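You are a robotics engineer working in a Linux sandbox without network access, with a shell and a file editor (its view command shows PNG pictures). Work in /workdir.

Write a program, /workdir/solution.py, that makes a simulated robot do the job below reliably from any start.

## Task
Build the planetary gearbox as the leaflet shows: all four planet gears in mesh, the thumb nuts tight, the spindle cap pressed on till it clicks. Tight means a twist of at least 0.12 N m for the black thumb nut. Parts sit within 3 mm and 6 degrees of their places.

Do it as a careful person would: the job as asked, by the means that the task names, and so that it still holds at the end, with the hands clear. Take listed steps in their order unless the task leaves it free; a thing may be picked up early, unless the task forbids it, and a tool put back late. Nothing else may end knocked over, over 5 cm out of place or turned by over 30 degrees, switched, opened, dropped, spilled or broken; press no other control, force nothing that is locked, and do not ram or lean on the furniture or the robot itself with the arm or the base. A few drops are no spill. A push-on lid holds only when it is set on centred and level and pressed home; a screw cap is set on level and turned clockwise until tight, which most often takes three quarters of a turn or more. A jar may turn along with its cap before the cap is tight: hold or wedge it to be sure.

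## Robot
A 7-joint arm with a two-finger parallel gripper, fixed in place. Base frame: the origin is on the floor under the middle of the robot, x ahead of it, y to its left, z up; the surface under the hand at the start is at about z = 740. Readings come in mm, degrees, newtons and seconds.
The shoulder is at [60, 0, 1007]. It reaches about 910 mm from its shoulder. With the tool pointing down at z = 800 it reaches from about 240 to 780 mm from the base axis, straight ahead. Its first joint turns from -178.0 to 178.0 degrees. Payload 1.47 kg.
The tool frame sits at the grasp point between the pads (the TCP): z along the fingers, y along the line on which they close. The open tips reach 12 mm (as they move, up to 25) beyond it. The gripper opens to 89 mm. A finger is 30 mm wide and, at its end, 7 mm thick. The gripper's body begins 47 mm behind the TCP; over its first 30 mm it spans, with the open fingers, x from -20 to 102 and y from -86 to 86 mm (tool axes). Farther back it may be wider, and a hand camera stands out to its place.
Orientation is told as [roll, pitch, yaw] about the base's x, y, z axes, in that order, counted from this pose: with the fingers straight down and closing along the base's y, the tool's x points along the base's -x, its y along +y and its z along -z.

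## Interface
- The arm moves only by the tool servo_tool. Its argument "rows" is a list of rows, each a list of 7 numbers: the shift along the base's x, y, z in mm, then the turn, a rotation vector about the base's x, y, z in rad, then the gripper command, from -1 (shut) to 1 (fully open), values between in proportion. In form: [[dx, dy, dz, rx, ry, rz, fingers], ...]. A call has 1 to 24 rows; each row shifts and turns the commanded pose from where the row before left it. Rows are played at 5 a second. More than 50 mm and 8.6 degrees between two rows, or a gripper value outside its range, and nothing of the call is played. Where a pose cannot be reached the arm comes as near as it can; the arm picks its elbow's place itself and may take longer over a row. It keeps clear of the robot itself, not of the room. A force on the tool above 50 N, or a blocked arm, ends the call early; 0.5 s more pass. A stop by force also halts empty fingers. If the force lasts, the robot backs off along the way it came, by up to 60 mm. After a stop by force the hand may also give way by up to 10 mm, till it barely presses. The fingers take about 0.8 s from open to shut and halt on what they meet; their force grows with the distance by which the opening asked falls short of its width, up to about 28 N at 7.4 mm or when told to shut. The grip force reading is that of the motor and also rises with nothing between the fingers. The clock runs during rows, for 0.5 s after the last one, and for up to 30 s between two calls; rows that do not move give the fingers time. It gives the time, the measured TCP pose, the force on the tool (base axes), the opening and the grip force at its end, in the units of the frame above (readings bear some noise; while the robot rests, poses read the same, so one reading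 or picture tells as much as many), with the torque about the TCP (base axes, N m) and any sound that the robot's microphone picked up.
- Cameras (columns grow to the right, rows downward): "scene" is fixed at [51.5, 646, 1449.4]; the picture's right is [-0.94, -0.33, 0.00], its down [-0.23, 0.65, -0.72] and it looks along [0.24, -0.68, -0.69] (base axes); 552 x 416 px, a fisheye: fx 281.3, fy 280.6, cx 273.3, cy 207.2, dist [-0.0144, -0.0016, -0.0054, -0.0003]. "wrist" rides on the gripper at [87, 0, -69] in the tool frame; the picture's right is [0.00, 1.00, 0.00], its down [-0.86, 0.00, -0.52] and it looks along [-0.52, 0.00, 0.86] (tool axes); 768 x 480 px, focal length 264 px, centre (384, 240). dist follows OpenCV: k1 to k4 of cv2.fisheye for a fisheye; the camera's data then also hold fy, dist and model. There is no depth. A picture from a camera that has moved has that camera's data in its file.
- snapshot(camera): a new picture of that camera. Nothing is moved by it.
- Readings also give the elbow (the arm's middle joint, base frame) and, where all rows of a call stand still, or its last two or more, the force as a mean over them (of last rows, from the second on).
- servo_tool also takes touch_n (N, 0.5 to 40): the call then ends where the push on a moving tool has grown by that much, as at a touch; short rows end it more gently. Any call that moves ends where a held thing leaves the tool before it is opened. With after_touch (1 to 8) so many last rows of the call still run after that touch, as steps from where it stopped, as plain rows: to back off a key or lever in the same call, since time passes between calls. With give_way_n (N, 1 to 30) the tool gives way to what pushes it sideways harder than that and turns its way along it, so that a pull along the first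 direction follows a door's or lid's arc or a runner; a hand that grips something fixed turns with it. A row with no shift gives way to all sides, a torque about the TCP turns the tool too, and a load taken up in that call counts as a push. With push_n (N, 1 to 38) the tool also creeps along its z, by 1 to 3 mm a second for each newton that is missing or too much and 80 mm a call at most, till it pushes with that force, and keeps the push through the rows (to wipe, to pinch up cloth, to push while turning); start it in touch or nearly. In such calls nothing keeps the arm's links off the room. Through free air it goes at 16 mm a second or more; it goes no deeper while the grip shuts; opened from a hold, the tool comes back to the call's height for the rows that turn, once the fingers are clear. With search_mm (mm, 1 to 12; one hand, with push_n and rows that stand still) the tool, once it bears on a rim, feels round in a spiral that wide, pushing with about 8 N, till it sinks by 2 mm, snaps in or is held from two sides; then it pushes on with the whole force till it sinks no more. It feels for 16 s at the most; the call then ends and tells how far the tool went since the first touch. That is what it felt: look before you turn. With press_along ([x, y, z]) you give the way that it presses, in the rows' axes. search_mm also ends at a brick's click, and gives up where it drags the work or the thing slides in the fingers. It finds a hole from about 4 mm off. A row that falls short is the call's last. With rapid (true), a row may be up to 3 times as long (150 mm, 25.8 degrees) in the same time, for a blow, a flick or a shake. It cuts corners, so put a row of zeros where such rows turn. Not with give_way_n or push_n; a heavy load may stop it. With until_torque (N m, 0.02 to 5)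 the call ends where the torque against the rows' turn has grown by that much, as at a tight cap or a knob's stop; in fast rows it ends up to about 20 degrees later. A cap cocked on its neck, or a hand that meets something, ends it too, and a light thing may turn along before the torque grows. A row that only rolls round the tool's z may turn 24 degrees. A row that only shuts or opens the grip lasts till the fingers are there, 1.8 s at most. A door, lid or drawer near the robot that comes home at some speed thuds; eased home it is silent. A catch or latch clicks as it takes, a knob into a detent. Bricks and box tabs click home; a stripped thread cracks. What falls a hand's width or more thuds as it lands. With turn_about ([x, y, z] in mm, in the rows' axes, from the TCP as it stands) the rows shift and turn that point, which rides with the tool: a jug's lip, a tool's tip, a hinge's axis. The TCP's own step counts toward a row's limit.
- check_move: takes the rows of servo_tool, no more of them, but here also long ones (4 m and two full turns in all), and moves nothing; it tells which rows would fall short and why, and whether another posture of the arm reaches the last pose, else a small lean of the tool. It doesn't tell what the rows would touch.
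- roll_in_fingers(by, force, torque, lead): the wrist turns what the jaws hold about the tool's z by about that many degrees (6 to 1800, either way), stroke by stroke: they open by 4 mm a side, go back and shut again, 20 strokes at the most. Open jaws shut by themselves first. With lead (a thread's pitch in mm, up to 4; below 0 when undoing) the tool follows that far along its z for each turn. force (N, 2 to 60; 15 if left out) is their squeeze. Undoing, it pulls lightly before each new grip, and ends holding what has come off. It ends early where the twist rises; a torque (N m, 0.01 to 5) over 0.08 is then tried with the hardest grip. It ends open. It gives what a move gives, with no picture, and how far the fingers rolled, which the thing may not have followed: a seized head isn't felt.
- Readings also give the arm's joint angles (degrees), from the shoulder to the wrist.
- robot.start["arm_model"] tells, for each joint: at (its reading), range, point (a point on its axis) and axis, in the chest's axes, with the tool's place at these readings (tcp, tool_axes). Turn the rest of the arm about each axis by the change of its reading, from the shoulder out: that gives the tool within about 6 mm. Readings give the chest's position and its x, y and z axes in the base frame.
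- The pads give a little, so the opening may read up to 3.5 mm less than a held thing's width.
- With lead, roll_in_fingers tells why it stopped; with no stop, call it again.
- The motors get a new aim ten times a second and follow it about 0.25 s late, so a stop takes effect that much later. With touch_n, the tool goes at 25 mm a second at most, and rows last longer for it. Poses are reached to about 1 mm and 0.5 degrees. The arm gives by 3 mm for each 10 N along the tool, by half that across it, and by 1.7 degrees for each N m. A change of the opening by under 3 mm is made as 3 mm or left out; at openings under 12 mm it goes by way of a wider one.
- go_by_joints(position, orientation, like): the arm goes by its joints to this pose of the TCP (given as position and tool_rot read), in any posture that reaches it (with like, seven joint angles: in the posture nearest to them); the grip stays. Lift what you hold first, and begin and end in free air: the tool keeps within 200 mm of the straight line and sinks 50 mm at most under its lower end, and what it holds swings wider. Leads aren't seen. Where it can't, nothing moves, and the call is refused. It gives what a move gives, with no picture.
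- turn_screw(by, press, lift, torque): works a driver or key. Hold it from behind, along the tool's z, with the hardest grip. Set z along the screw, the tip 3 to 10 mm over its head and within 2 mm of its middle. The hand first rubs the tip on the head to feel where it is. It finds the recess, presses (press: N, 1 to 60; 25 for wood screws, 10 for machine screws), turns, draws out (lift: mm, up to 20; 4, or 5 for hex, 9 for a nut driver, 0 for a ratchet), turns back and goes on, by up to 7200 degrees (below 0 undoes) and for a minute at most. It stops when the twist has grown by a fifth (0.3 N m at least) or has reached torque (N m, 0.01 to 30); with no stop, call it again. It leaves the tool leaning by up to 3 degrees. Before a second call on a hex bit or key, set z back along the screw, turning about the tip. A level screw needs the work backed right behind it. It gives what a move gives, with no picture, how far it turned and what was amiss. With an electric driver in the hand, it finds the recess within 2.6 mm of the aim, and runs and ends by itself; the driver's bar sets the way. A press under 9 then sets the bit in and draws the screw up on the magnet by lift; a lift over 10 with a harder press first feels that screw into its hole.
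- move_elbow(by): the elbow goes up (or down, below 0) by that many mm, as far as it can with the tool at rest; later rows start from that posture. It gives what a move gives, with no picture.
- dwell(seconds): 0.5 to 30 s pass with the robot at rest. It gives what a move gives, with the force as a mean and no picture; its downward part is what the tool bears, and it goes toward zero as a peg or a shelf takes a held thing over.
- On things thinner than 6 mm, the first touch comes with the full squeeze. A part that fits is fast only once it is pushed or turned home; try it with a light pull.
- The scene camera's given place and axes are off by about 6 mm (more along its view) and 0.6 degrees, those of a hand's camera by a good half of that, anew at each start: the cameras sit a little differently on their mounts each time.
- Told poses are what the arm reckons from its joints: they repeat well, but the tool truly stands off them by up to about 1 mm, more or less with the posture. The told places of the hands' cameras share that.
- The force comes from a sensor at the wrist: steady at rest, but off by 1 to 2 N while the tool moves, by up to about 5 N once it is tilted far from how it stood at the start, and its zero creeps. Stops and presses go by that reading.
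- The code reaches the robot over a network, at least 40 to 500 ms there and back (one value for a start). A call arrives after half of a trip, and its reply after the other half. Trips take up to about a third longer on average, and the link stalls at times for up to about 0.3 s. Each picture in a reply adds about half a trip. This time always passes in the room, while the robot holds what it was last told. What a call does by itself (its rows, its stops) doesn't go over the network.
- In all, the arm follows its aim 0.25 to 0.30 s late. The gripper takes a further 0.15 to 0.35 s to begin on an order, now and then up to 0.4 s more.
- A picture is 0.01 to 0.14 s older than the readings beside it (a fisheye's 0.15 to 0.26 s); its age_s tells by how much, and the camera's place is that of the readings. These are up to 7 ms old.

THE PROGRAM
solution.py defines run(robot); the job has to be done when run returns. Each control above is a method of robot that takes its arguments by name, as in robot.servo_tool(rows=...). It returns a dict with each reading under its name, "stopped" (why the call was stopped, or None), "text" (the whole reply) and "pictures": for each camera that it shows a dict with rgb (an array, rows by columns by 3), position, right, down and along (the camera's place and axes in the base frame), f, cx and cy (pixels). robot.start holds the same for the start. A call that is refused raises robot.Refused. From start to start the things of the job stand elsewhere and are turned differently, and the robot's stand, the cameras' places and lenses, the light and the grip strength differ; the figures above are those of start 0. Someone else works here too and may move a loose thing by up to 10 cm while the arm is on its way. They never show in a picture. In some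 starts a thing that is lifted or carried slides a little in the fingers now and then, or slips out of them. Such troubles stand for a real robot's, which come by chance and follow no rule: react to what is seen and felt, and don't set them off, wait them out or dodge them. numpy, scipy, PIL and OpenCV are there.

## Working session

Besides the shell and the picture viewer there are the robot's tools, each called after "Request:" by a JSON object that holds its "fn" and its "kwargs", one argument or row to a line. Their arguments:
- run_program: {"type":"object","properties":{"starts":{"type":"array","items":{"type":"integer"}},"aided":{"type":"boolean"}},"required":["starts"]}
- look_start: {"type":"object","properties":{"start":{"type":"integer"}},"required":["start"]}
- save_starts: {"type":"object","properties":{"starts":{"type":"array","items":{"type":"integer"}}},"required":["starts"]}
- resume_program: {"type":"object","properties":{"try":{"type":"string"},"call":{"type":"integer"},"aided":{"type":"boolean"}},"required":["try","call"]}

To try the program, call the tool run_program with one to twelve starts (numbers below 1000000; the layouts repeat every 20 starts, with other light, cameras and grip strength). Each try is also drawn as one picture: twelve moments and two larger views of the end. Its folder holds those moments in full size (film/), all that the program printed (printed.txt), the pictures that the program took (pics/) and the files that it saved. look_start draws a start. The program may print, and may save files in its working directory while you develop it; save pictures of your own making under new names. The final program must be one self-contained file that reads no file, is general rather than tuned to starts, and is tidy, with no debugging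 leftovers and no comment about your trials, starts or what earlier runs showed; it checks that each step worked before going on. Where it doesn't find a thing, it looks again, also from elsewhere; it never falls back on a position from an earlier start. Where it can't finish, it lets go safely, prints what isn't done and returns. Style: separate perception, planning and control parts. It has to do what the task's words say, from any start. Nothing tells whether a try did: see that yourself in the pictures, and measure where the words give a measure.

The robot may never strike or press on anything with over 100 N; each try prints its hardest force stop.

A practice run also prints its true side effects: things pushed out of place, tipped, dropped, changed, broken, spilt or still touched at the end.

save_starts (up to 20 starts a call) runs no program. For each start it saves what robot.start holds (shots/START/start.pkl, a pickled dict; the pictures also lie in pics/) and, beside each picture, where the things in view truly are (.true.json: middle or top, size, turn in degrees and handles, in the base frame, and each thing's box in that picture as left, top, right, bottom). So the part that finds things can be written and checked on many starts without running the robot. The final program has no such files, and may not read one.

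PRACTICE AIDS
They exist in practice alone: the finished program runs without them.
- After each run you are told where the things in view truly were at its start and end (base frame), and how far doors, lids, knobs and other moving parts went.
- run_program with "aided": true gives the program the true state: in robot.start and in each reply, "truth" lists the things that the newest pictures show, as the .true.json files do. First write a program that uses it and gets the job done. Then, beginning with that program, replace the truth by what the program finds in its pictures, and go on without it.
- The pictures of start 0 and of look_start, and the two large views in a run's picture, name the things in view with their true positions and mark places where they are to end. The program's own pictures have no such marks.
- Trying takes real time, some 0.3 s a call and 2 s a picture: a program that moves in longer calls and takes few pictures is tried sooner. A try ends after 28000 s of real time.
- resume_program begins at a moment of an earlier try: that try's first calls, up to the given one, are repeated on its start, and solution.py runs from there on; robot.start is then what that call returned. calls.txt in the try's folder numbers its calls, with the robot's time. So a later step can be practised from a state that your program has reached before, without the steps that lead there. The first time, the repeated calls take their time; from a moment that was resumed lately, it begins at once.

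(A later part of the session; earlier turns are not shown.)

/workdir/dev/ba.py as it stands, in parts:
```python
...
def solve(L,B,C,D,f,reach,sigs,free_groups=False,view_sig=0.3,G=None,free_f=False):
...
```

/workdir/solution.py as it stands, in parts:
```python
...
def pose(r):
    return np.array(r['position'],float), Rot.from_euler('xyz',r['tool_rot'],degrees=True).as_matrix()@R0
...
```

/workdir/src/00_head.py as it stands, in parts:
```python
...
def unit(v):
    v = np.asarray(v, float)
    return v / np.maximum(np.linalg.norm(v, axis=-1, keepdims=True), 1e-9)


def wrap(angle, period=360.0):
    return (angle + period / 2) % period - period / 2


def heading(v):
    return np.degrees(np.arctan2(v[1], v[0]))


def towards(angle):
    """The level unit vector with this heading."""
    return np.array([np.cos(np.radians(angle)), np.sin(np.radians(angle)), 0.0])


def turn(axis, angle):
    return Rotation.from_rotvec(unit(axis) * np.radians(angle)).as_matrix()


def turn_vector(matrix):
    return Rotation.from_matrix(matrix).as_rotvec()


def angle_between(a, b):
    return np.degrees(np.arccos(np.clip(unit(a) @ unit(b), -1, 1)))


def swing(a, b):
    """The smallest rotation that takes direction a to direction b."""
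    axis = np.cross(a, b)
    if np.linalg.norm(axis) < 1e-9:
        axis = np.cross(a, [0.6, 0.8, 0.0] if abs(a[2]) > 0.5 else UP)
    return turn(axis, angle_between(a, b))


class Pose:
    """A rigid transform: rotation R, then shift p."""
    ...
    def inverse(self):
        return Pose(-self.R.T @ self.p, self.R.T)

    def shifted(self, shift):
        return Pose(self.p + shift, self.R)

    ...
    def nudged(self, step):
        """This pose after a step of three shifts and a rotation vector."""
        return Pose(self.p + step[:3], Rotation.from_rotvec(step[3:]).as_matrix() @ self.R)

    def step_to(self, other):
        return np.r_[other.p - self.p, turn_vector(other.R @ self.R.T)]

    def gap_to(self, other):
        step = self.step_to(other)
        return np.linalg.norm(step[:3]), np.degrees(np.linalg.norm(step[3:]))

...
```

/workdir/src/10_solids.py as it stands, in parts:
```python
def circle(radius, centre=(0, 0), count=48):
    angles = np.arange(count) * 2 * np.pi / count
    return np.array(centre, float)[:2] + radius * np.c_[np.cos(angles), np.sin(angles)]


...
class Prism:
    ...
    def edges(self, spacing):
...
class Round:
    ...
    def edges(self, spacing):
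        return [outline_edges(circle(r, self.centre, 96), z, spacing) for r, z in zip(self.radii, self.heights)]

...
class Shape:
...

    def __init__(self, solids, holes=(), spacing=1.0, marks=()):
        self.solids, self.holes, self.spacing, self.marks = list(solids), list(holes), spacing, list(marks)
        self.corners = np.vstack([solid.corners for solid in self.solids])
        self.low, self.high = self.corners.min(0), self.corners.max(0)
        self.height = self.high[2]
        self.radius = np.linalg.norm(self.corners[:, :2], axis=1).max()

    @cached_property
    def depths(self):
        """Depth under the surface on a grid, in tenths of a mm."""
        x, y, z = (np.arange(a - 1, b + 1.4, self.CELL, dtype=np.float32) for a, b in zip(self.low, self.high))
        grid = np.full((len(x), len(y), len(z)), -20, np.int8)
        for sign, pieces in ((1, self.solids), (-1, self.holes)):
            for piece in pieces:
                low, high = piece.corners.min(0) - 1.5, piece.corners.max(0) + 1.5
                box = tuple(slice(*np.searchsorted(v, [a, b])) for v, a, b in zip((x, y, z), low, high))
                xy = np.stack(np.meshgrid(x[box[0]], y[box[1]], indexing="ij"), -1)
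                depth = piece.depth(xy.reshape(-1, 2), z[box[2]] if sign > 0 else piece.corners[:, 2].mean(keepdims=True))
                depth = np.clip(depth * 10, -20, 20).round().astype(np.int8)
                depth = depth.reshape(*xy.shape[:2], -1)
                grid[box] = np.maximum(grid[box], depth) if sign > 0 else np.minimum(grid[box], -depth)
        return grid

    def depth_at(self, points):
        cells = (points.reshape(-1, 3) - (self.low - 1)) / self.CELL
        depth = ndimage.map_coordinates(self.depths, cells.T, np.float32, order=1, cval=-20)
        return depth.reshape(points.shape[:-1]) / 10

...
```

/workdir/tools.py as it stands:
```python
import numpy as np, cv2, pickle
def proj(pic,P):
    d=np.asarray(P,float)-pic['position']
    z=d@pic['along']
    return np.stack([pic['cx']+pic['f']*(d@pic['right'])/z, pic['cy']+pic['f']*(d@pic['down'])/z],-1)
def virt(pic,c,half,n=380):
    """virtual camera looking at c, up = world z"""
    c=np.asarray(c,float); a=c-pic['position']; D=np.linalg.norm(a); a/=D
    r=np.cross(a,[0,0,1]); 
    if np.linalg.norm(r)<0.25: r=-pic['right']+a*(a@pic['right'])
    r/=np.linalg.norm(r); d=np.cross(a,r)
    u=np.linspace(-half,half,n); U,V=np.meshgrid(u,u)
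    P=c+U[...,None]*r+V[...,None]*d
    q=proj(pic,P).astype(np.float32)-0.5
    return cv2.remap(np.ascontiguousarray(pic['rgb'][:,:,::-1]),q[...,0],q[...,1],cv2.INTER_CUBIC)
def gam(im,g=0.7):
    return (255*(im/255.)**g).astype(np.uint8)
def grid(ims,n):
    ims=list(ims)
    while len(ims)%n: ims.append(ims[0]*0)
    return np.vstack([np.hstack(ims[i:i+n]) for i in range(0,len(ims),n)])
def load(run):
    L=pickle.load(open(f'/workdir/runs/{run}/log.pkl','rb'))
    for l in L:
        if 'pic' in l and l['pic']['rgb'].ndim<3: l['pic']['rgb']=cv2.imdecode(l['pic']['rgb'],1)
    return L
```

View /workdir/tmp/a.png

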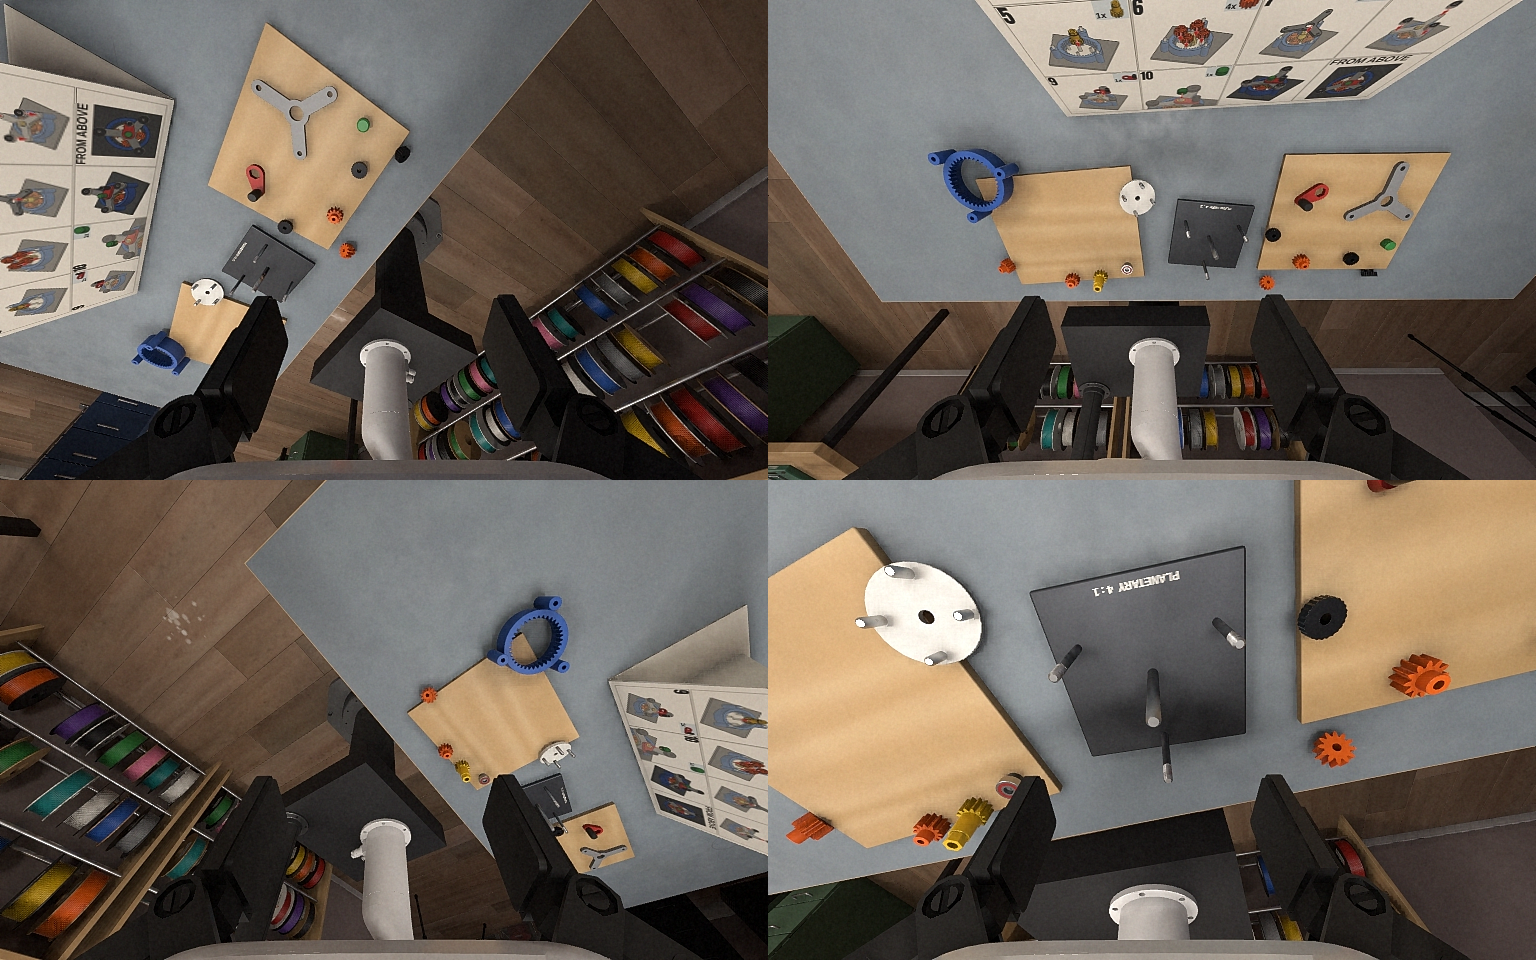

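```bash
cd /workdir && cat > tmp/q.py <<'E'
import json,pickle,numpy as np
for s in range(20):
    T=json.load(open(f'shots/{s}/pics/000_scene.true.json'))['things']
    st=pickle.load(open(f'shots/{s}/start.pkl','rb')); w=st['pictures']['wrist']
    lf=[t for t in T if 'leaf' in t['name']]
    if s==0: print(sorted({t['name'] for t in T}), lf)
    if not lf: print(s,'no leaflet'); continue
    l=lf[0]; y=np.radians(l['yaw']); R=np.array([[np.cos(y),-np.sin(y)],[np.sin(y),np.cos(y)]])
    out=[]
    for t in T:
        if 'leaf' in t['name'] or 'board' in t['name']: continue
        q=R.T@(np.array(t['centre'][:2])-l['centre'][:2]); d=np.abs(q)-np.array(l['size'][:2])/2
        out.append((round(float(np.linalg.norm(np.maximum(d,0)))),t['name'].split()[-1]))
    print(s,w['f'],w['cx'],w['cy'],l['centre'],l['yaw'],sorted(out)[:4],[t['foot_top_z'][0] for t in T if 'bearing' in t['name']])
E
python tmp/q.py
```

```text
['black thumb nut', 'cover board', 'gearbox base', 'gearbox crank', 'planet carrier', 'planet gear', 'ring gear', 'spindle cap', 'sun gear', 'thrust bearing', 'top bracket'] []
0 no leaflet
1 no leaflet
2 no leaflet
3 no leaflet
4 no leaflet
5 no leaflet
6 no leaflet
7 264.5 384.0 240.0 [710.0, -83.0, 873.0] -87.0 [(125, 'carrier'), (137, 'crank'), (159, 'bracket'), (163, 'gear')] [756.0]
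8 no leaflet
9 264.5 384.0 240.0 [514.0, -503.0, 873.0] -122.0 [(126, 'gear'), (138, 'base'), (175, 'carrier'), (178, 'crank')] [756.0]
10 no leaflet
11 no leaflet
12 no leaflet
13 no leaflet
14 no leaflet
15 264.5 384.0 240.0 [623.0, 408.0, 873.0] -44.0 [(79, 'crank'), (113, 'bracket'), (132, 'carrier'), (174, 'gear')] [756.0]
16 no leaflet
17 no leaflet
18 no leaflet
19 no leaflet
```

```bash
cd /workdir && cat > tmp/q.py <<'E'
import json,pickle,numpy as np,glob
from tools import *
for s in range(20):
    T=sum([json.load(open(f))['things'] for f in glob.glob(f'shots/{s}/pics/*.true.json')],[])
    T=list({(t['name'],tuple(t['centre'])):t for t in T}.values())
    lf=[t for t in T if 'leaf' in t['name'] or 'instr' in t['name']]
    if not lf: continue
    l=lf[0]; y=np.radians(l['yaw']); R=np.array([[np.cos(y),-np.sin(y)],[np.sin(y),np.cos(y)]])
    print(s,l['name'],l['size'])
# side view of the leaflet in start 7
L=load('004_start7'); l=dict(centre=[710,-83,873],yaw=-87); y=np.radians(-87); R=np.array([[np.cos(y),-np.sin(y),0],[np.sin(y),np.cos(y),0],[0,0,1]])
ims=[]
for i in (0,2):
    im=L[i]['pic']['rgb'][:,:,::-1].copy()
    for sx in (-210,210):
        for (yy,z) in [(-96,740),(96,740),(0,1005),(-32,917),(96,1005)]:
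            u=proj(L[i]['pic'],R@[sx,yy,0]+[710,-83,z]); cv2.circle(im,tuple(int(x) for x in u),3,(0,0,255) if z<800 else (255,0,0),-1)
    ims.append(im)
cv2.imwrite('tmp/a.png',grid(ims,2))
E
PYTHONPATH=. python tmp/q.py
```

```text
Traceback (most recent call last):
  File "/workdir/tmp/q.py", line 2, in <module>
    from tools import *
  File "/workdir/tools.py", line 1, in <module>
    import numpy as np, cv2, pickle
ModuleNotFoundError: No module named 'cv2'
```

View /workdir/tmp/a.png

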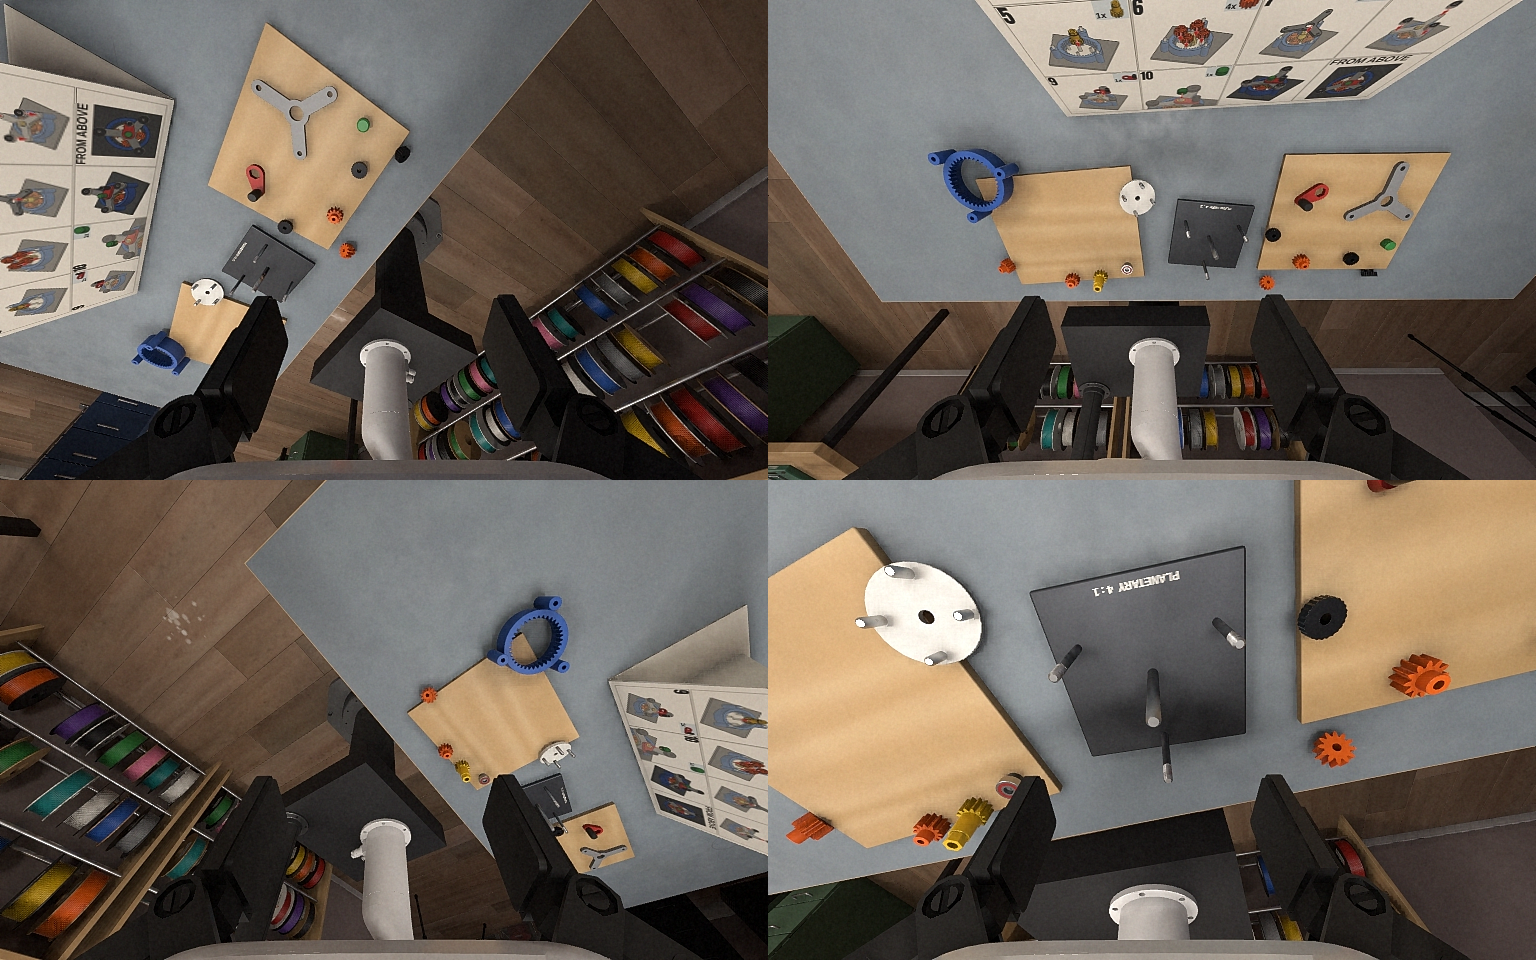

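```bash
cd /workdir && python - < tmp/q.py && python -c "
import cv2; a=cv2.imread('tmp/a.png'); cv2.imwrite('tmp/a.png',a[:400])"
```

```text
7 gearbox leaflet [420.0, 193.0, 265.0]
9 gearbox leaflet [420.0, 193.0, 265.0]
15 gearbox leaflet [420.0, 193.0, 265.0]
```

View /workdir/tmp/a.png

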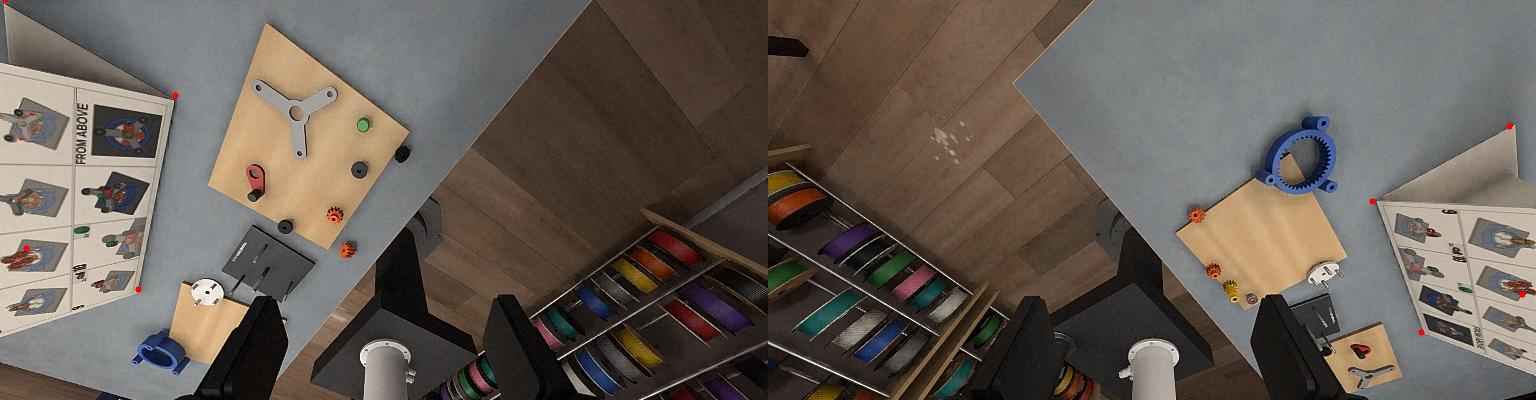

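```bash
cd /workdir
cat > src/20_things.py <<'E'


PERIOD = {"base": 360, "carrier": 90, "ring": 120, "sun": 60, "planet": 30, "bracket": 120, "crank": 360,
          "bearing": 0, "nut": 0, "cap": 0}  # the turn after which a part looks the same; 0 if it is round


class Thing:
    """A part at a pose, with how well the pictures bore that pose out (0 to 1)."""

    def __init__(self, kind, pose, support=0.0):
        self.kind, self.shape, self.pose, self.support = kind, SHAPES[kind], pose, support

    def at(self, pose):
        return Thing(self.kind, pose, self.support)

    @property
    def middle(self):
        return self.pose([0, 0, self.shape.height / 2])

    @property
    def foot(self):
        return self.pose(self.shape.corners)[:, 2].min()

    @cached_property
    def skin(self):
        return self.pose(self.shape.skin)

    def hides(self, points, eye):
        local = self.pose.inverse()
        return self.shape.hides(local(points), local(eye))


# =============================================================================
# The hand, as boxes (low corner, high corner) in the tool's frame
# =============================================================================

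FULL_OPENING = 89.0
PALM = np.array([[(-20, -56, -80), (20, 56, -47)], [(-38, -55, -150), (38, 55, -77)],
                 [(-62, -25, -130), (0, 25, -85)], [(-48, -48, -270), (48, 48, -150)]], float)
CAMERA_HOUSING = np.array([[(62, -35, -100), (105, 35, -56)], [(0, -25, -150), (80, 25, -82)]], float)
FINGER = np.array([[(-15, 0, -40), (15, 7, 0)], [(-10, 0, -40), (10, 15, -17)],
                   [(-15, 2, -50), (15, 29, -40)], [(-18, 2, -95), (18, 42, -50)]], float)
BOX_CORNERS = np.array([[x, y, z] for x in (0, 1) for y in (0, 1) for z in (0, 1)])


def tip_depth(opening):
    """How far the fingertips reach beyond the TCP; they swing on links of 55 mm."""
    return np.sqrt(55.0 ** 2 - (opening / 2 - 8.94) ** 2) - 29.84


def finger_boxes(opening):
    left = FINGER + [0, opening / 2, tip_depth(opening)]
    return np.vstack([left, np.sort(left * [1, -1, 1], axis=1)])


def hand_boxes(opening):
    return np.vstack([finger_boxes(opening), PALM, CAMERA_HOUSING])


def box_corners(boxes):
    return boxes[:, :1] + BOX_CORNERS * (boxes[:, 1:] - boxes[:, :1])


def box_distance(boxes, points):
    """The distance from each point to the nearest box (negative inside)."""
    beyond = np.abs(points[:, None] - boxes.mean(1)) - (boxes[:, 1] - boxes[:, 0]) / 2
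    return (np.linalg.norm(np.maximum(beyond, 0), axis=2) + np.minimum(beyond.max(2), 0)).min(1)


def tool_down(camera_heading):
    """The tool's axes when it points straight down with its camera on that side."""
    return np.c_[towards(camera_heading), towards(camera_heading - 90), -UP]
E
python - <<'E'
import re
p='/workdir/src/10_solids.py'; s=open(p).read()
s=s.replace('''    def depth_at(self, points):''','''    @cached_property
    def skin(self):
        """Points spread over the surface, about 2.5 mm apart."""
        points = np.argwhere((self.depths >= -1) & (self.depths <= 4)) * self.CELL + self.low - 1
        points = points[np.argsort(-np.linalg.norm(points - [0, 0, self.height / 2], axis=1))]
        return points[np.unique((points // 2.5).astype(int) @ [1, 1000, 1000000], return_index=True)[1]]

    def depth_at(self, points):''')
open(p,'w').write(s)
E
cat > src/30_fit.py <<'E'


# =============================================================================
# Perception: fitting the models to the edges in pictures
# =============================================================================

def camera_pose(picture):
    axes = np.c_[picture["right"], picture["down"], picture["along"]]
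    return Pose(picture["position"], Rotation.from_matrix(axes).as_matrix())


class Mount:
    """Where the camera sits on the tool: as the robot tells it, and as the pictures show it."""

    def __init__(self):
        self.pairs = []
        self.told, self.bias, self.error = Pose(), np.zeros(3), Pose()

    def learn(self, tool, camera):
        """Splits the told places of the camera into a part that rides with the tool and a fixed one."""
        self.pairs.append((tool, camera))
        matrix = np.vstack([np.c_[t.R, np.eye(3)] for t, _ in self.pairs] + [np.c_[np.zeros((3, 3)), 0.3 * np.eye(3)]])
        shifts = np.concatenate([c.p - t.p for t, c in self.pairs] + [np.zeros(3)])
        place, self.bias = np.split(np.linalg.lstsq(matrix, shifts, rcond=None)[0], 2)
        self.told = Pose(place, Rotation.from_matrix([t.R.T @ c.R for t, c in self.pairs]).mean().as_matrix())


class View:
    """A picture of the wrist camera."""

    def __init__(self, picture, mount, opening):
        self.rgb = np.asarray(picture["rgb"])
        self.focal, self.centre = picture["f"], np.array([picture["cx"], picture["cy"]]) - 0.5
        self.size = np.array(self.rgb.shape[1::-1])
        self.told, self.mount, self.opening = camera_pose(picture), mount, opening

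    @property
    def camera(self):
        return self.told.shifted(-self.mount.bias) @ self.mount.error

    @property
    def tool(self):
        return self.told.shifted(-self.mount.bias) @ self.mount.told.inverse()

    @cached_property
    def smooth(self):
        return cv2.GaussianBlur(self.rgb.astype(np.float32), (0, 0), 0.5)

    def pixels(self, points):
        local = self.camera.inverse()(points)
        return local[..., :2] / np.maximum(local[..., 2:], 1.0) * self.focal + self.centre

    def shows(self, points, margin=0.7):
        """Whether each point lies in the picture and clear of the hand."""
        pixels = self.pixels(points)
        inside = np.all((pixels > 4) & (pixels < self.size - 5), axis=1)
        local = self.tool.inverse()
        eye, boxes = local(self.camera.p), np.vstack([finger_boxes(self.opening), PALM[:1]])
        with np.errstate(divide="ignore", invalid="ignore"):
            bounds = (boxes + [[-margin], [margin]] - eye) / (local(points) - eye)[:, None, None]
        enter, leave = bounds.min(2).max(2), bounds.max(2).min(2)
        return inside & ~np.any((enter < leave) & (enter < 1) & (leave > 0), axis=1)

    def edge_peaks(self, pixels, normals, reach):
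        """Places and strengths of the colour steps along a short line through each pixel."""
        steps = np.arange(-reach - 1, reach + 1.01, 0.5)
        line = pixels[:, None] + steps[:, None] * normals[:, None]
        sideways = normals[:, None, ::-1] * [-0.7, 0.7]
        profile = sum(cv2.remap(self.smooth, (line + k * sideways).astype(np.float32), None, cv2.INTER_CUBIC,
                                borderMode=cv2.BORDER_REPLICATE) for k in (-1, 0, 1)) / 3
        slope = np.linalg.norm(profile[:, 2:] - profile[:, :-2], axis=2)
        before, here, after = slope[:, :-2], slope[:, 1:-1], slope[:, 2:]
        peak = (here > before) & (here >= after)
        offsets = steps[2:-2] + 0.25 * (before - after) / np.minimum(before - 2 * here + after, -1e-6)
        return np.where(peak, offsets, 0), np.where(peak, here ** 2 / (here ** 2 + 8.0 ** 2), 0)


WIDE_FIT = ((10, (6, 5, 4, 3)), (8, (4, 3, 2)), (5, (3, 2, 1.5)), (4, (2, 1.5, 1)), (3, (1, 0.7, 0.6)))
NEAR_FIT, FINE_FIT = WIDE_FIT[2:], WIDE_FIT[3:]  # rounds of (reach, narrowing tolerances), in pixels

# Spreads of what is known beforehand: three shifts and three turns.
STANDING = (4, 4, 0.3, 0.2, 0.2, 15)
ANYHOW = (4, 4, 4, 15, 15, 15)
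MOUNT_SPREAD = (3, 3, 3, 0.4, 0.4, 0.4)


def information(spread, axes=np.eye(3)):
    weights = 1 / np.r_[spread[:3], np.radians(spread[3:])] ** 2
    frame = np.kron(np.eye(2), axes)
    return frame @ np.diag(weights) @ frame.T


def edge_evidence(view, thing, others, reach):
    """For each visible edge point: the steps nearby, and how it moves with the thing, its size and the mount."""
    camera = view.camera
    points, tangents = thing.shape.edges(thing.pose.inverse()(camera.p))
    points, tangents = thing.pose(points), tangents @ thing.pose.R.T
    keep = view.shows(points)
    for blocker in [thing, *others]:
        if keep.any():
            keep[keep] = ~blocker.hides(points[keep], camera.p)
    pixels = view.pixels(points)
    course = view.pixels(points + 0.1 * tangents) - pixels
    local = camera.inverse()(points)
    keep &= np.linalg.norm(course, axis=1) * local[:, 2] > 0.025 * view.focal
    if not keep.any():
        return None
    points, local, normals = points[keep], local[keep], unit(course[keep])[:, ::-1] * [-1, 1]
    gain = view.focal / local[:, 2:] * np.c_[normals, -np.sum(normals * local[:, :2], 1) / local[:, 2]]
    pull = gain @ camera.R.T
    swell = np.sum(pull * (points - thing.middle), 1) / thing.shape.radius
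    jacobian = np.c_[pull, np.cross(points - thing.pose.p, pull), swell, -gain, -np.cross(local, gain)]
    density = np.minimum(1, thing.shape.spacing * view.focal / local[:, 2] / 1.5)
    return (*view.edge_peaks(pixels[keep], normals, reach), jacobian, density)


def fit(views, thing, spread, others=(), rounds=WIDE_FIT, prior=None, axes=np.eye(3), calibrate=False):
    """The thing, moved so that its edges meet those in the views; others may hide some of them.

    `spread` tells how far it may stray from `prior` along `axes`.  With `calibrate` the mount is fitted too.
    """
    prior, mount = prior or thing.pose, views[0].mount
    known = np.zeros((13, 13))
    known[:6, :6], known[6, 6] = information(spread, axes), 1 / 0.12 ** 2
    known[7:, 7:] = information(MOUNT_SPREAD) * (1 if calibrate else 1e9)
    for reach, tolerances in rounds:
        found = [e for e in (edge_evidence(view, thing, others, reach) for view in views) if e is not None]
        if not found:
            return Thing(thing.kind, thing.pose)
        offsets, strengths, jacobian, density = (np.concatenate(column) for column in zip(*found))
        wanted = np.r_[thing.pose.step_to(prior), 0, mount.error.step_to(Pose()) * calibrate]
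        step = np.zeros(13)
        for tolerance in tolerances:
            likely = strengths * np.exp(-0.5 * ((offsets - (jacobian @ step)[:, None]) / tolerance) ** 2)
            total = np.maximum(likely.sum(1), 1e-9)
            trust = (likely * strengths).sum(1) / (total + 0.15)
            weighted = jacobian.T * (trust * density / (2 * tolerance ** 2))
            step = np.linalg.solve(known + weighted @ jacobian,
                                   known @ wanted + weighted @ ((likely * offsets).sum(1) / total))
        thing = Thing(thing.kind, thing.pose.nudged(step[:6]), trust @ density / (density.sum() + 5))
        if calibrate:
            mount.error = mount.error @ Pose().nudged(step[7:])
    return thing
E
cat > build.py <<'E'
"""python build.py [dev files...]  -> solution.py"""
import glob,sys
src=''.join(open(f).read() for f in sorted(glob.glob('/workdir/src/*.py')))
for f in sys.argv[1:]: src+='\n\n'+open(f'/workdir/dev/{f}.py').read()
open('/workdir/solution.py','w').write(src); compile(src,'solution.py','exec'); print(len(src.splitlines()),'lines')
E
cat > dev/lib.py <<'E'
import sys,glob,time,json; sys.path.insert(0,'/workdir')
from tools import *
for _f in sorted(glob.glob('/workdir/src/*.py')): exec(compile(open(_f).read(),_f,'exec'))
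np.set_printoptions(precision=2,suppress=True,linewidth=170)
KIND={'gearbox base':'base','thrust bearing':'bearing','planet carrier':'carrier','ring gear':'ring','sun gear':'sun','planet gear':'planet','top bracket':'bracket','black thumb nut':'nut','gearbox crank':'crank','spindle cap':'cap'}
def true_thing(t):
    k=KIND[t['name']]; s=SHAPES[k]; R=turn(UP,t['yaw']); c=(s.low+s.high)/2
    return Thing(k,Pose(np.array(t['centre'])-R@c,R))
def views_of(L):
    m=Mount()
    for l in L:
        if 'pic' in l: m.learn(Pose(*l['pose']),camera_pose(l['pic']))
    return [View(l['pic'],m,l.get('width',89)) for l in L if 'pic' in l]
def overlay(view,things,n=380,others=(),zoom=1.25,focus=None):
    U=[]
    for t in things:
        P=t.pose(list(t.shape.edges(t.pose.inverse()(view.camera.p)))[0]); k=view.shows(P)
        for o in [*things,*others]: k&=~o.hides(P,view.camera.p)
        U.append(view.pixels(P[k]))
    uv=np.vstack([view.pixels(t.pose(t.shape.corners)) for t in (focus or things)]); lo=uv.min(0); hi=uv.max(0); c=(lo+hi)/2; h=(hi-lo).max()/2*zoom; sc=n/2/h
    A=np.array([[sc,0,n/2-sc*c[0]],[0,sc,n/2-sc*c[1]]])
    im=gam(cv2.warpAffine(view.rgb[:,:,::-1],A,(n,n),flags=cv2.INTER_CUBIC))
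    for u in np.vstack(U)@A[:,:2].T+A[:,2]: cv2.circle(im,tuple((u*16).astype(int)),10,(255,255,0),-1,cv2.LINE_AA,4)
    return im
def label(im,s): cv2.putText(im,s,(3,14),0,0.45,(0,0,0),3); cv2.putText(im,s,(3,14),0,0.45,(255,255,255),1); return im
E
cat > tmp/t1.py <<'E'
exec(open('/workdir/dev/lib.py').read())
ims=[]
for s in (7,10,15,8):
    L=load(f'004_start{s}'); V=views_of(L); t=[t for t in L[3]['truth'] if t['name']=='gearbox base'][0]; b=true_thing(t)
    t0=time.time(); 
    r=fit(V[3:6],b,STANDING,calibrate=True); r=fit(V[3:6],r,STANDING,calibrate=True,rounds=NEAR_FIT,prior=b.pose); m=V[0].mount
    print(s,t['centre'],t['yaw'],r.pose.p,round(r.pose.yaw,2),round(r.support,2),m.error.p,np.degrees(turn_vector(m.error.R)),m.bias,m.told.p,round(time.time()-t0,1))
    for v in V[3:6]:
        q=fit([v],r,STANDING,rounds=NEAR_FIT); print('   ',q.pose.p-r.pose.p,round(q.pose.yaw-r.pose.yaw,2),round(q.support,2))
    ims.append(overlay(V[4],[r]))
cv2.imwrite('tmp/a.png',grid(ims,4))
E
python tmp/t1.py
```

```text
7 [406.0, -99.0, 778.0] 84.0 [406.14 -99.44 739.98] 84.79 0.77 [-0.45 -3.11 -2.15] [-0.18  0.08 -0.15] [0.5  0.74 0.1 ] [ 86.58   0.37 -69.2 ] 0.3
    [0.25 0.05 0.07] -0.01 0.8
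    [ 0.04 -0.08  0.03] -0.01 0.76
    [-0.05 -0.01  0.18] -0.07 0.78
10 [549.0, 305.0, 778.0] -38.0 [548.92 304.52 740.02] -37.43 0.73 [-1.71 -0.14  1.71] [-0.01 -0.39 -0.14] [ 0.81 -0.77  0.03] [ 86.72  -0.05 -69.17] 0.3
    [0.1  0.07 0.23] -0.08 0.77
    [-0.09  0.05  0.08] -0.15 0.75
    [ 0.22 -0.21  0.12] -0.07 0.76
15 [369.0, 257.0, 778.0] -2.0 [369.01 256.26 739.96] -1.94 0.69 [ 1.88  3.69 -3.95] [0.05 0.18 0.2 ] [-0.9   0.65  0.04] [ 86.71   0.06 -69.1 ] 0.3
    [ 0.06  0.17 -0.06] 0.01 0.7
    [ 0.06 -0.1   0.21] -0.03 0.67
    [-0.1  -0.04 -0.09] 0.01 0.7
8 [441.0, -41.0, 778.0] 85.0 [440.32 -40.25 740.05] 84.52 0.71 [ 0.7  -3.51  4.62] [-0.26  0.    0.03] [ 0.87 -0.37 -0.04] [ 86.63   0.03 -69.1 ] 0.3
    [ 0.04  0.05 -0.01] -0.03 0.74
    [ 0.02 -0.02  0.13] 0.04 0.68
    [-0.04 -0.03  0.  ] -0.04 0.74
```

View /workdir/tmp/a.png

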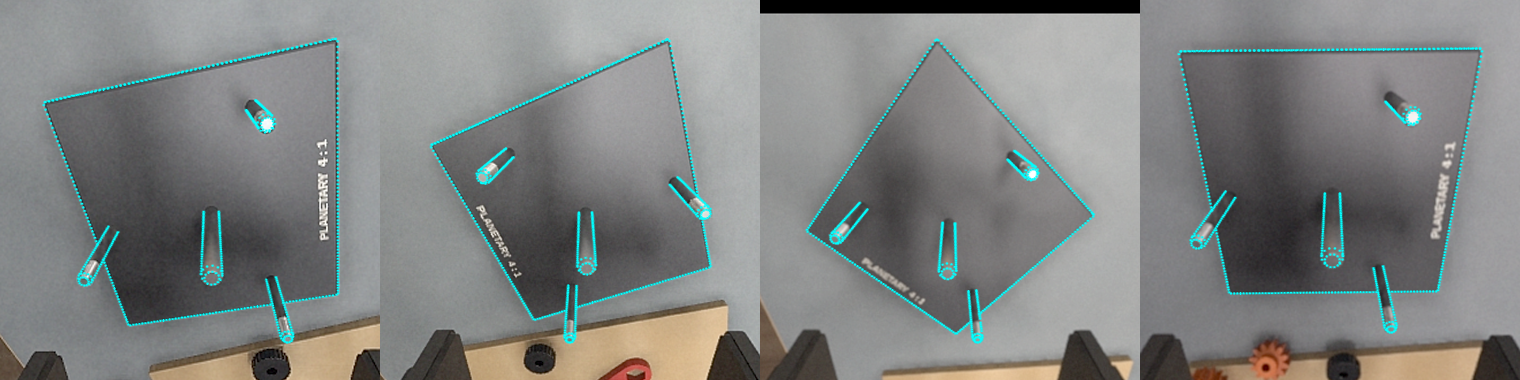

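```bash
cd /workdir && cat > src/50_plan.py <<'E'


# =============================================================================
# Planning: reach, clearance, routes and grips
# =============================================================================

class Linkage:
    """The arm's joints, to tell which tool poses it reaches with its elbow up."""

    def __init__(self, start):
        model = start["arm_model"]
        chest = Pose(start["chest position"], np.transpose(start["chest axes"]))
        self.rest, self.limits = np.array(model["at"]), np.array(model["range"])
        self.points, self.axes = chest(model["point"]), unit(model["axis"]) @ chest.R.T
        self.tool = chest @ Pose(model["tcp"], Rotation.from_matrix(np.transpose(model["tool_axes"])).as_matrix())
        self.shoulder = self.points[1]

    def forward(self, joints):
        turns = Rotation.from_rotvec(self.axes * np.radians(joints - self.rest)[:, None]).as_matrix()
        moved, points, axes = Pose(), [], []
        for point, axis, rotation in zip(self.points, self.axes, turns):
            points.append(moved(point))
            axes.append(moved.R @ axis)
            moved = moved @ Pose(point - rotation @ point, rotation)
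        return moved @ self.tool, np.array(points), np.array(axes)

    def bearing(self, point):
        return heading(point - self.shoulder)

    def distance(self, point):
        return np.linalg.norm((point - self.shoulder)[:2])

    def attitude(self, tool):
        """The tool's lean (a rotation vector) and the side of its camera, both seen from the shoulder."""
        local = turn(UP, -self.bearing(tool.p)) @ tool.R
        lean = swing(-UP, local[:, 2])
        return turn_vector(lean), heading(lean.T @ local[:, 0])

    def posed(self, point, side, lean=(0, 0, 0)):
        return Pose(point, turn(UP, self.bearing(point)) @ Rotation.from_rotvec(lean).as_matrix() @ tool_down(side))

    def posture(self, tool):
        """The joint angles for this tool pose, or None if it is out of easy reach."""
        if np.linalg.norm(tool([0, 0, -247]) - self.shoulder) > 722:
            return None
        joints = np.array([self.bearing(tool.p), 10, 0, 100, 0, 80, -self.attitude(tool)[1]])
        free = [0, 1, 3, 4, 5, 6]
        for _ in range(40):
            reached, points, axes = self.forward(joints)
            error = reached.step_to(tool) * [1, 1, 1, 300, 300, 300]
            if np.linalg.norm(error) < 0.5:
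                wrist = points[5] - self.shoulder
                inside = np.all((joints > self.limits[:, 0] + 12) & (joints < self.limits[:, 1] - 12))
                clear = np.linalg.norm(wrist[:2]) > 170 and points[5, 2] > BOARD_Z + 85
                return joints if inside and clear and np.linalg.norm(wrist) < 642 else None
            jacobian = np.c_[np.cross(axes, reached.p - points), 300 * axes][free].T
            step = np.degrees(np.linalg.solve(jacobian.T @ jacobian + 100 * np.eye(6), jacobian.T @ error))
            joints[free] += step * min(1, 20 / np.abs(step).max())
        return None

    def within_reach(self, tool):
        """This pose, drawn in towards the shoulder as far as the arm's length demands."""
        outward = towards(self.bearing(tool.p))
        for _ in range(80):
            wrist = tool([0, 0, -247]) - self.shoulder
            across = wrist - tool.axis * (wrist @ tool.axis)
            if np.linalg.norm(wrist - 76 * unit(across)) < 643:
                break
            tool = tool.shifted(-2 * outward)
        return tool


def outside(polygon, points):
    """How far each point lies outside a convex polygon (negative inside)."""
    normals = unit(np.roll(polygon, -1, 0) - polygon)[:, ::-1] * [1, -1]
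    normals *= np.sign(np.sum(normals * (polygon - polygon.mean(0)), 1, keepdims=True))
    return np.max(np.sum((np.asarray(points)[..., None, :2] - polygon) * normals, -1), -1)


class Bench:
    """What is known to stand on the table."""

    LEAFLET_LEAN, LEAFLET_TOP = 0.3, TABLE_Z + 275

    def __init__(self):
        self.built, self.loose, self.boards, self.leaflet = [], [], [], None

    @property
    def things(self):
        return self.built + self.loose

    def fitted(self, kind):
        return [thing for thing in self.built if thing.kind == kind]

    def ground(self, points, margin=0.0):
        height = np.full(np.shape(points)[:-1], TABLE_Z)
        for board in self.boards:
            height[outside(board, points) < margin] = BOARD_Z
        return height

    def leaflet_gap(self, tool, opening):
        if self.leaflet is None:
            return np.inf
        corners = tool(box_corners(hand_boxes(opening)).reshape(-1, 3))
        gaps = outside(self.leaflet, corners) + self.LEAFLET_LEAN * (corners[:, 2] - TABLE_Z)
        return np.maximum(gaps, corners[:, 2] - self.LEAFLET_TOP).min()

    def clearance(self, tool, opening, skip=None):
        """The hand's least distance from anything, up to 6 mm; its bulky parts are given a margin."""
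        fingers, bulk = finger_boxes(opening), np.vstack([PALM, CAMERA_HOUSING]) + [[-2], [2]]
        boxes = np.vstack([fingers, bulk])
        corners = tool(box_corners(boxes).reshape(-1, 3))
        tips = tool(np.linspace(*box_corners(fingers[::len(FINGER)])[:, [[1, 3], [5, 7]]].swapaxes(0, 1), 7))
        lowest = np.vstack([corners, tips.reshape(-1, 3)])
        least = min(6.0, self.leaflet_gap(tool, opening) - 8, (lowest[:, 2] - self.ground(lowest, 3)).min() + 1)
        local = tool.inverse()
        for thing in self.things:
            if thing is not skip and least > 0:
                bound = np.hypot(thing.shape.radius, thing.shape.height / 2) + 6
                near = boxes[[box_distance(box[None], local(thing.middle[None]))[0] < bound for box in boxes]]
                points = thing.skin[thing.skin[:, 2] > corners[:, 2].min() - 6]
                if len(near) and len(points):
                    least = min(least, box_distance(near, local(points)).min())
        return least

    def headroom(self, tool, opening, held=None):
        """How far the tool has to rise to pass safely over what stands near."""
        points = tool(box_corners(hand_boxes(opening)).reshape(-1, 3))
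        if held:
            points = np.vstack([points, (tool @ held.pose)(held.shape.corners[::4])])
        rise = BOARD_Z + 30 - points[:, 2].min()
        for thing in self.things:
            near = np.linalg.norm(points[:, :2] - thing.middle[:2], axis=1) < thing.shape.radius + 50
            if near.any():
                rise = max(rise, thing.pose(thing.shape.corners)[:, 2].max() + 12 - points[near, 2].min())
        return max(rise, 0.0)


def route(linkage, bench, start, goal, opening, held=None):
    """Waypoints over everything on the table; the wrist never turns through its stop."""
    (lean0, side0), (lean1, side1) = linkage.attitude(start), linkage.attitude(goal)
    swing_of_wrist = abs(side1 - side0) + np.degrees(np.linalg.norm(lean1 - lean0))
    count = int(max(np.linalg.norm(goal.p - start.p) / 36, swing_of_wrist / 7.5)) + 1
    way = []
    for share in np.linspace(0, 1, count + 1):
        point = start.p + share * (goal.p - start.p)
        if 0 < share < 1:
            point = point + towards(linkage.bearing(point)) * max(0, 290 - linkage.distance(point))
        way.append(linkage.posed(point, side0 + share * (side1 - side0), lean0 + share * (lean1 - lean0)))
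    rises = ndimage.maximum_filter1d([bench.headroom(pose, opening, held) for pose in way], 3)
    way = [linkage.within_reach(pose.shifted(rise * UP)) for pose, rise in zip(way, rises)]
    for index in range(1, count):
        for _ in range(20):
            if bench.leaflet_gap(way[index], opening) < 20:
                way[index] = way[index].shifted(8 * unit(np.r_[way[index].p[:2] - bench.leaflet.mean(0), 0]))
    return way + [goal]


class Handle:
    """A place to take a part: its middle, its width and top, and the height that the fingertips stay above."""

    def __init__(self, width, floor, top, centre=(0, 0), sides=range(0, 360, 15), offsets=(0, 4, -4), cost=0.0):
        self.width, self.floor, self.top, self.centre = width, floor, top, np.r_[centre[:2], 0.0]
        self.sides, self.offsets, self.cost = sides, offsets, cost


class Grip:
    """The tool's pose in the frame of a part, and the width between the pads."""

    SLACK = 9.0

    def __init__(self, pose, width, cost):
        self.pose, self.width, self.cost = pose, width, cost

    @property
    def opening(self):
        return self.width + self.SLACK


HANDLES = {
    "bearing": [Handle(21.6, 1.2, 7, offsets=(0,))],
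    "carrier": [Handle(60, 0.8, 6, offsets=(0, 6, -6))],
    "ring": [handle for stud in STUDS for handle in (
        Handle(17, 14, 38.6, stud, [heading(-stud)], (-9,)),
        Handle(17, 28, 38.6, stud, [heading(stud) + 90, heading(stud) - 90], (0,), cost=1.5),
        Handle(17, 14, 38.6, stud, [heading(stud)], (9,), cost=2.5))],
    "sun": [Handle(18, 20.5, 33.8)],
    "planet": [Handle(13.8, 15, 22.7, offsets=(0, 3, -3, 6, -6))],
    "bracket": [handle for stud in STUDS for handle in (
        Handle(19.2, 1.2, 7.5, 35 * unit(stud), [heading(-stud)], (0,)),
        Handle(19.2, 1.2, 7.5, 35 * unit(stud), [heading(stud)], (0,), cost=2),
        Handle(19.2, 1.2, 7.5, 50 * unit(stud), [heading(-stud)], (0,), cost=2))],
    "nut": [Handle(24.3, 4, 14, offsets=(0, 5, -5)), Handle(24.3, 7.5, 14, offsets=(0, 5, -5), cost=0.5)],
    "crank": [Handle(26, 1.2, 8, sides=(0, 180), offsets=(0, 6, -6)), Handle(15, 11, 30, (30, 0), cost=3)],
    "cap": [Handle(17.9, 4, 13)],
}
WAISTS = {"planet": [(27.6, 7)], "sun": [(18, 25), (27.6, 7)], "nut": [(24.3, 9.7)], "cap": [(17.9, 7)],
          "bearing": [(21.6, 3.5)], "carrier": [(60, 3)]}  # (width, height) of where a round part may be taken askew


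def upright_grips(kind):
    """Grips with the tool along the part's axis, or leaning a little."""
    for handle in HANDLES[kind]:
        for side in handle.sides:
            for lean in (0, 6, -6, 12, -12):
                axes = tool_down(side) @ turn([0, 1, 0], lean)
                for offset in handle.offsets:
                    bite = handle.floor + 15 * abs(axes[2, 0]) - offset * axes[2, 0]
                    if handle.top - bite > 3.3:
                        point = handle.centre + bite * UP + axes @ [offset, 0, -tip_depth(handle.width)]
                        yield Grip(Pose(point, axes), handle.width, handle.cost + abs(lean) / 3 + abs(offset) / 15)


def askew_grips(part):
    """Grips across the waist of a round part, with the tool within 30 degrees of straight down."""
    level_side = heading(part.pose.R.T @ UP)
    for width, height in WAISTS.get(part.kind, ()):
        for swerve in (0, 180, 20, -20, 160, -160):
            for lean in range(-175, 181, 5):
                axes = tool_down(level_side + swerve) @ turn([0, 1, 0], lean)
                if angle_between(part.pose.R @ axes[:, 2], -UP) < 31:
                    for offset, bite in ((0, 9), (0, 6), (5, 6), (-5, 6), (9, 5), (-9, 5)):
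                        point = height * UP + axes @ [offset, 0, bite - tip_depth(width)]
                        yield Grip(Pose(point, axes), width, abs(offset) / 9 + abs(wrap(swerve, 180)) / 20)


class Planner:
    """Chooses how to take a part and how to put it down."""

    STANDOFF = 55.0

    def __init__(self, linkage, bench):
        self.linkage, self.bench = linkage, bench

    def strain(self, tool):
        """A cost for wrist angles far from the middle of their range."""
        lean, side = self.linkage.attitude(tool)
        return (side / 100) ** 2 + (np.degrees(np.linalg.norm(lean)) / 35) ** 2 + 100 * (abs(side) > 155)

    def crowding(self, tool, openings, skip=None):
        """A cost for a tight fit of the hand; infinite if it would touch something."""
        least = min(self.bench.clearance(tool, opening, skip) for opening in openings)
        return np.inf if least < 0.4 else 6 / least - 1

    def reaches(self, *tools):
        return all(self.linkage.posture(tool) is not None for tool in tools)

    def pick_cost(self, part, grip):
        tool = part.pose @ grip.pose
        back = tool.shifted(-30 * tool.axis)
        if self.strain(tool) > 100:
            return np.inf
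        cost = grip.cost + self.strain(tool) + self.crowding(tool, (grip.opening, grip.width), part)
        return cost if np.isfinite(cost) and self.reaches(tool, back) else np.inf

    def transfer(self, part, seats, rise):
        """The best grip and seat for moving a part straight to its place, or None."""
        best, least = None, np.inf
        for grip in sorted(upright_grips(part.kind), key=lambda g: g.cost + self.strain(part.pose @ g.pose)):
            if grip.cost + self.strain(part.pose @ grip.pose) >= min(least, 100):
                break
            cost = self.pick_cost(part, grip)
            for seat in sorted(seats, key=lambda s: self.strain(s @ grip.pose)) if cost < least else ():
                tool = seat @ grip.pose
                total = cost + self.strain(tool)
                if total >= min(least, 100):
                    break
                total += self.crowding(tool, (grip.width + 7, grip.width))
                if total < least and self.reaches(tool, tool.shifted(rise * UP)):
                    best, least = (grip, seat), total
        return best
E
cat > src/60_arm.py <<'E'


# =============================================================================
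# Control
# =============================================================================

class Arm:
    """Moves the tool and the fingers, and takes pictures."""

    TOOL_AT_ZERO = np.diag([-1.0, 1.0, -1.0])
    STILL = np.zeros(6)

    def __init__(self, robot, linkage, bench):
        self.robot, self.linkage, self.bench = robot, linkage, bench
        self.reading, self.mount = robot.start, Mount()
        self.fingers, self.held = 1.0, None

    @property
    def pose(self):
        axes = Rotation.from_euler("xyz", self.reading["tool_rot"], degrees=True).as_matrix()
        return Pose(self.reading["position"], axes @ self.TOOL_AT_ZERO)

    @property
    def opening(self):
        return self.reading["grip_width"]

    @property
    def force(self):
        return np.array(self.reading.get("mean force") or self.reading["ft_force"], float)

    def call(self, control, **arguments):
        """Runs a control of the robot; tells whether it ran to its end."""
        self.reading = getattr(self.robot, control)(**arguments)
        return not self.reading["stopped"]

    def play(self, steps, **options):
        rows = [[*map(float, step), self.fingers] for step in steps]
        return all(self.call("servo_tool", rows=rows[first:first + 24], **options) for first in range(0, len(rows), 24))

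    def follow(self, way, stride=45.0, rest=1, **options):
        """Goes through the waypoints in straight lines; tells whether nothing stopped it."""
        steps = []
        for start, goal in zip([self.pose, *way], way):
            shift, angle = start.gap_to(goal)
            count = int(max(shift / stride, angle / 8.4)) + 1
            if shift > 0.05 or angle > 0.02:
                steps += [start.step_to(goal) / count] * count
        return self.play(steps + [self.STILL] * rest, **options)

    def travel(self, goal):
        """Goes to a pose by a route over the things on the table; tells whether it got there."""
        self.follow(route(self.linkage, self.bench, self.pose, goal, self.opening, self.held), rest=2)
        shift, angle = self.pose.gap_to(goal)
        return shift < 4 and angle < 2

    def swing_to(self, goal):
        """Goes to a pose high over the table by the joints, into the posture with the elbow up."""
        orientation = Rotation.from_matrix(goal.R @ self.TOOL_AT_ZERO).as_euler("xyz", degrees=True)
        return self.call("go_by_joints", position=goal.p.tolist(), orientation=orientation.tolist(),
                         like=self.linkage.posture(goal).tolist())

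    def feel(self, goal, force, stride=5.0):
        """Goes slowly towards a pose; tells whether it got there without a touch of that force."""
        return self.follow([goal], stride, touch_n=force)

    def rise(self, height):
        return self.follow([self.linkage.within_reach(self.pose.shifted(height * UP))], 20)

    def open_to(self, opening):
        fingers = float(np.clip(2 * opening / FULL_OPENING - 1, -1, 1))
        if abs(fingers - self.fingers) > 0.01:
            self.fingers = fingers
            self.play([self.STILL] * 2)

    def look(self):
        picture = self.robot.snapshot(camera="wrist")["pictures"]["wrist"]
        self.mount.learn(self.pose, camera_pose(picture))
        return View(picture, self.mount, self.opening)
E
```

```text
(no output)
```

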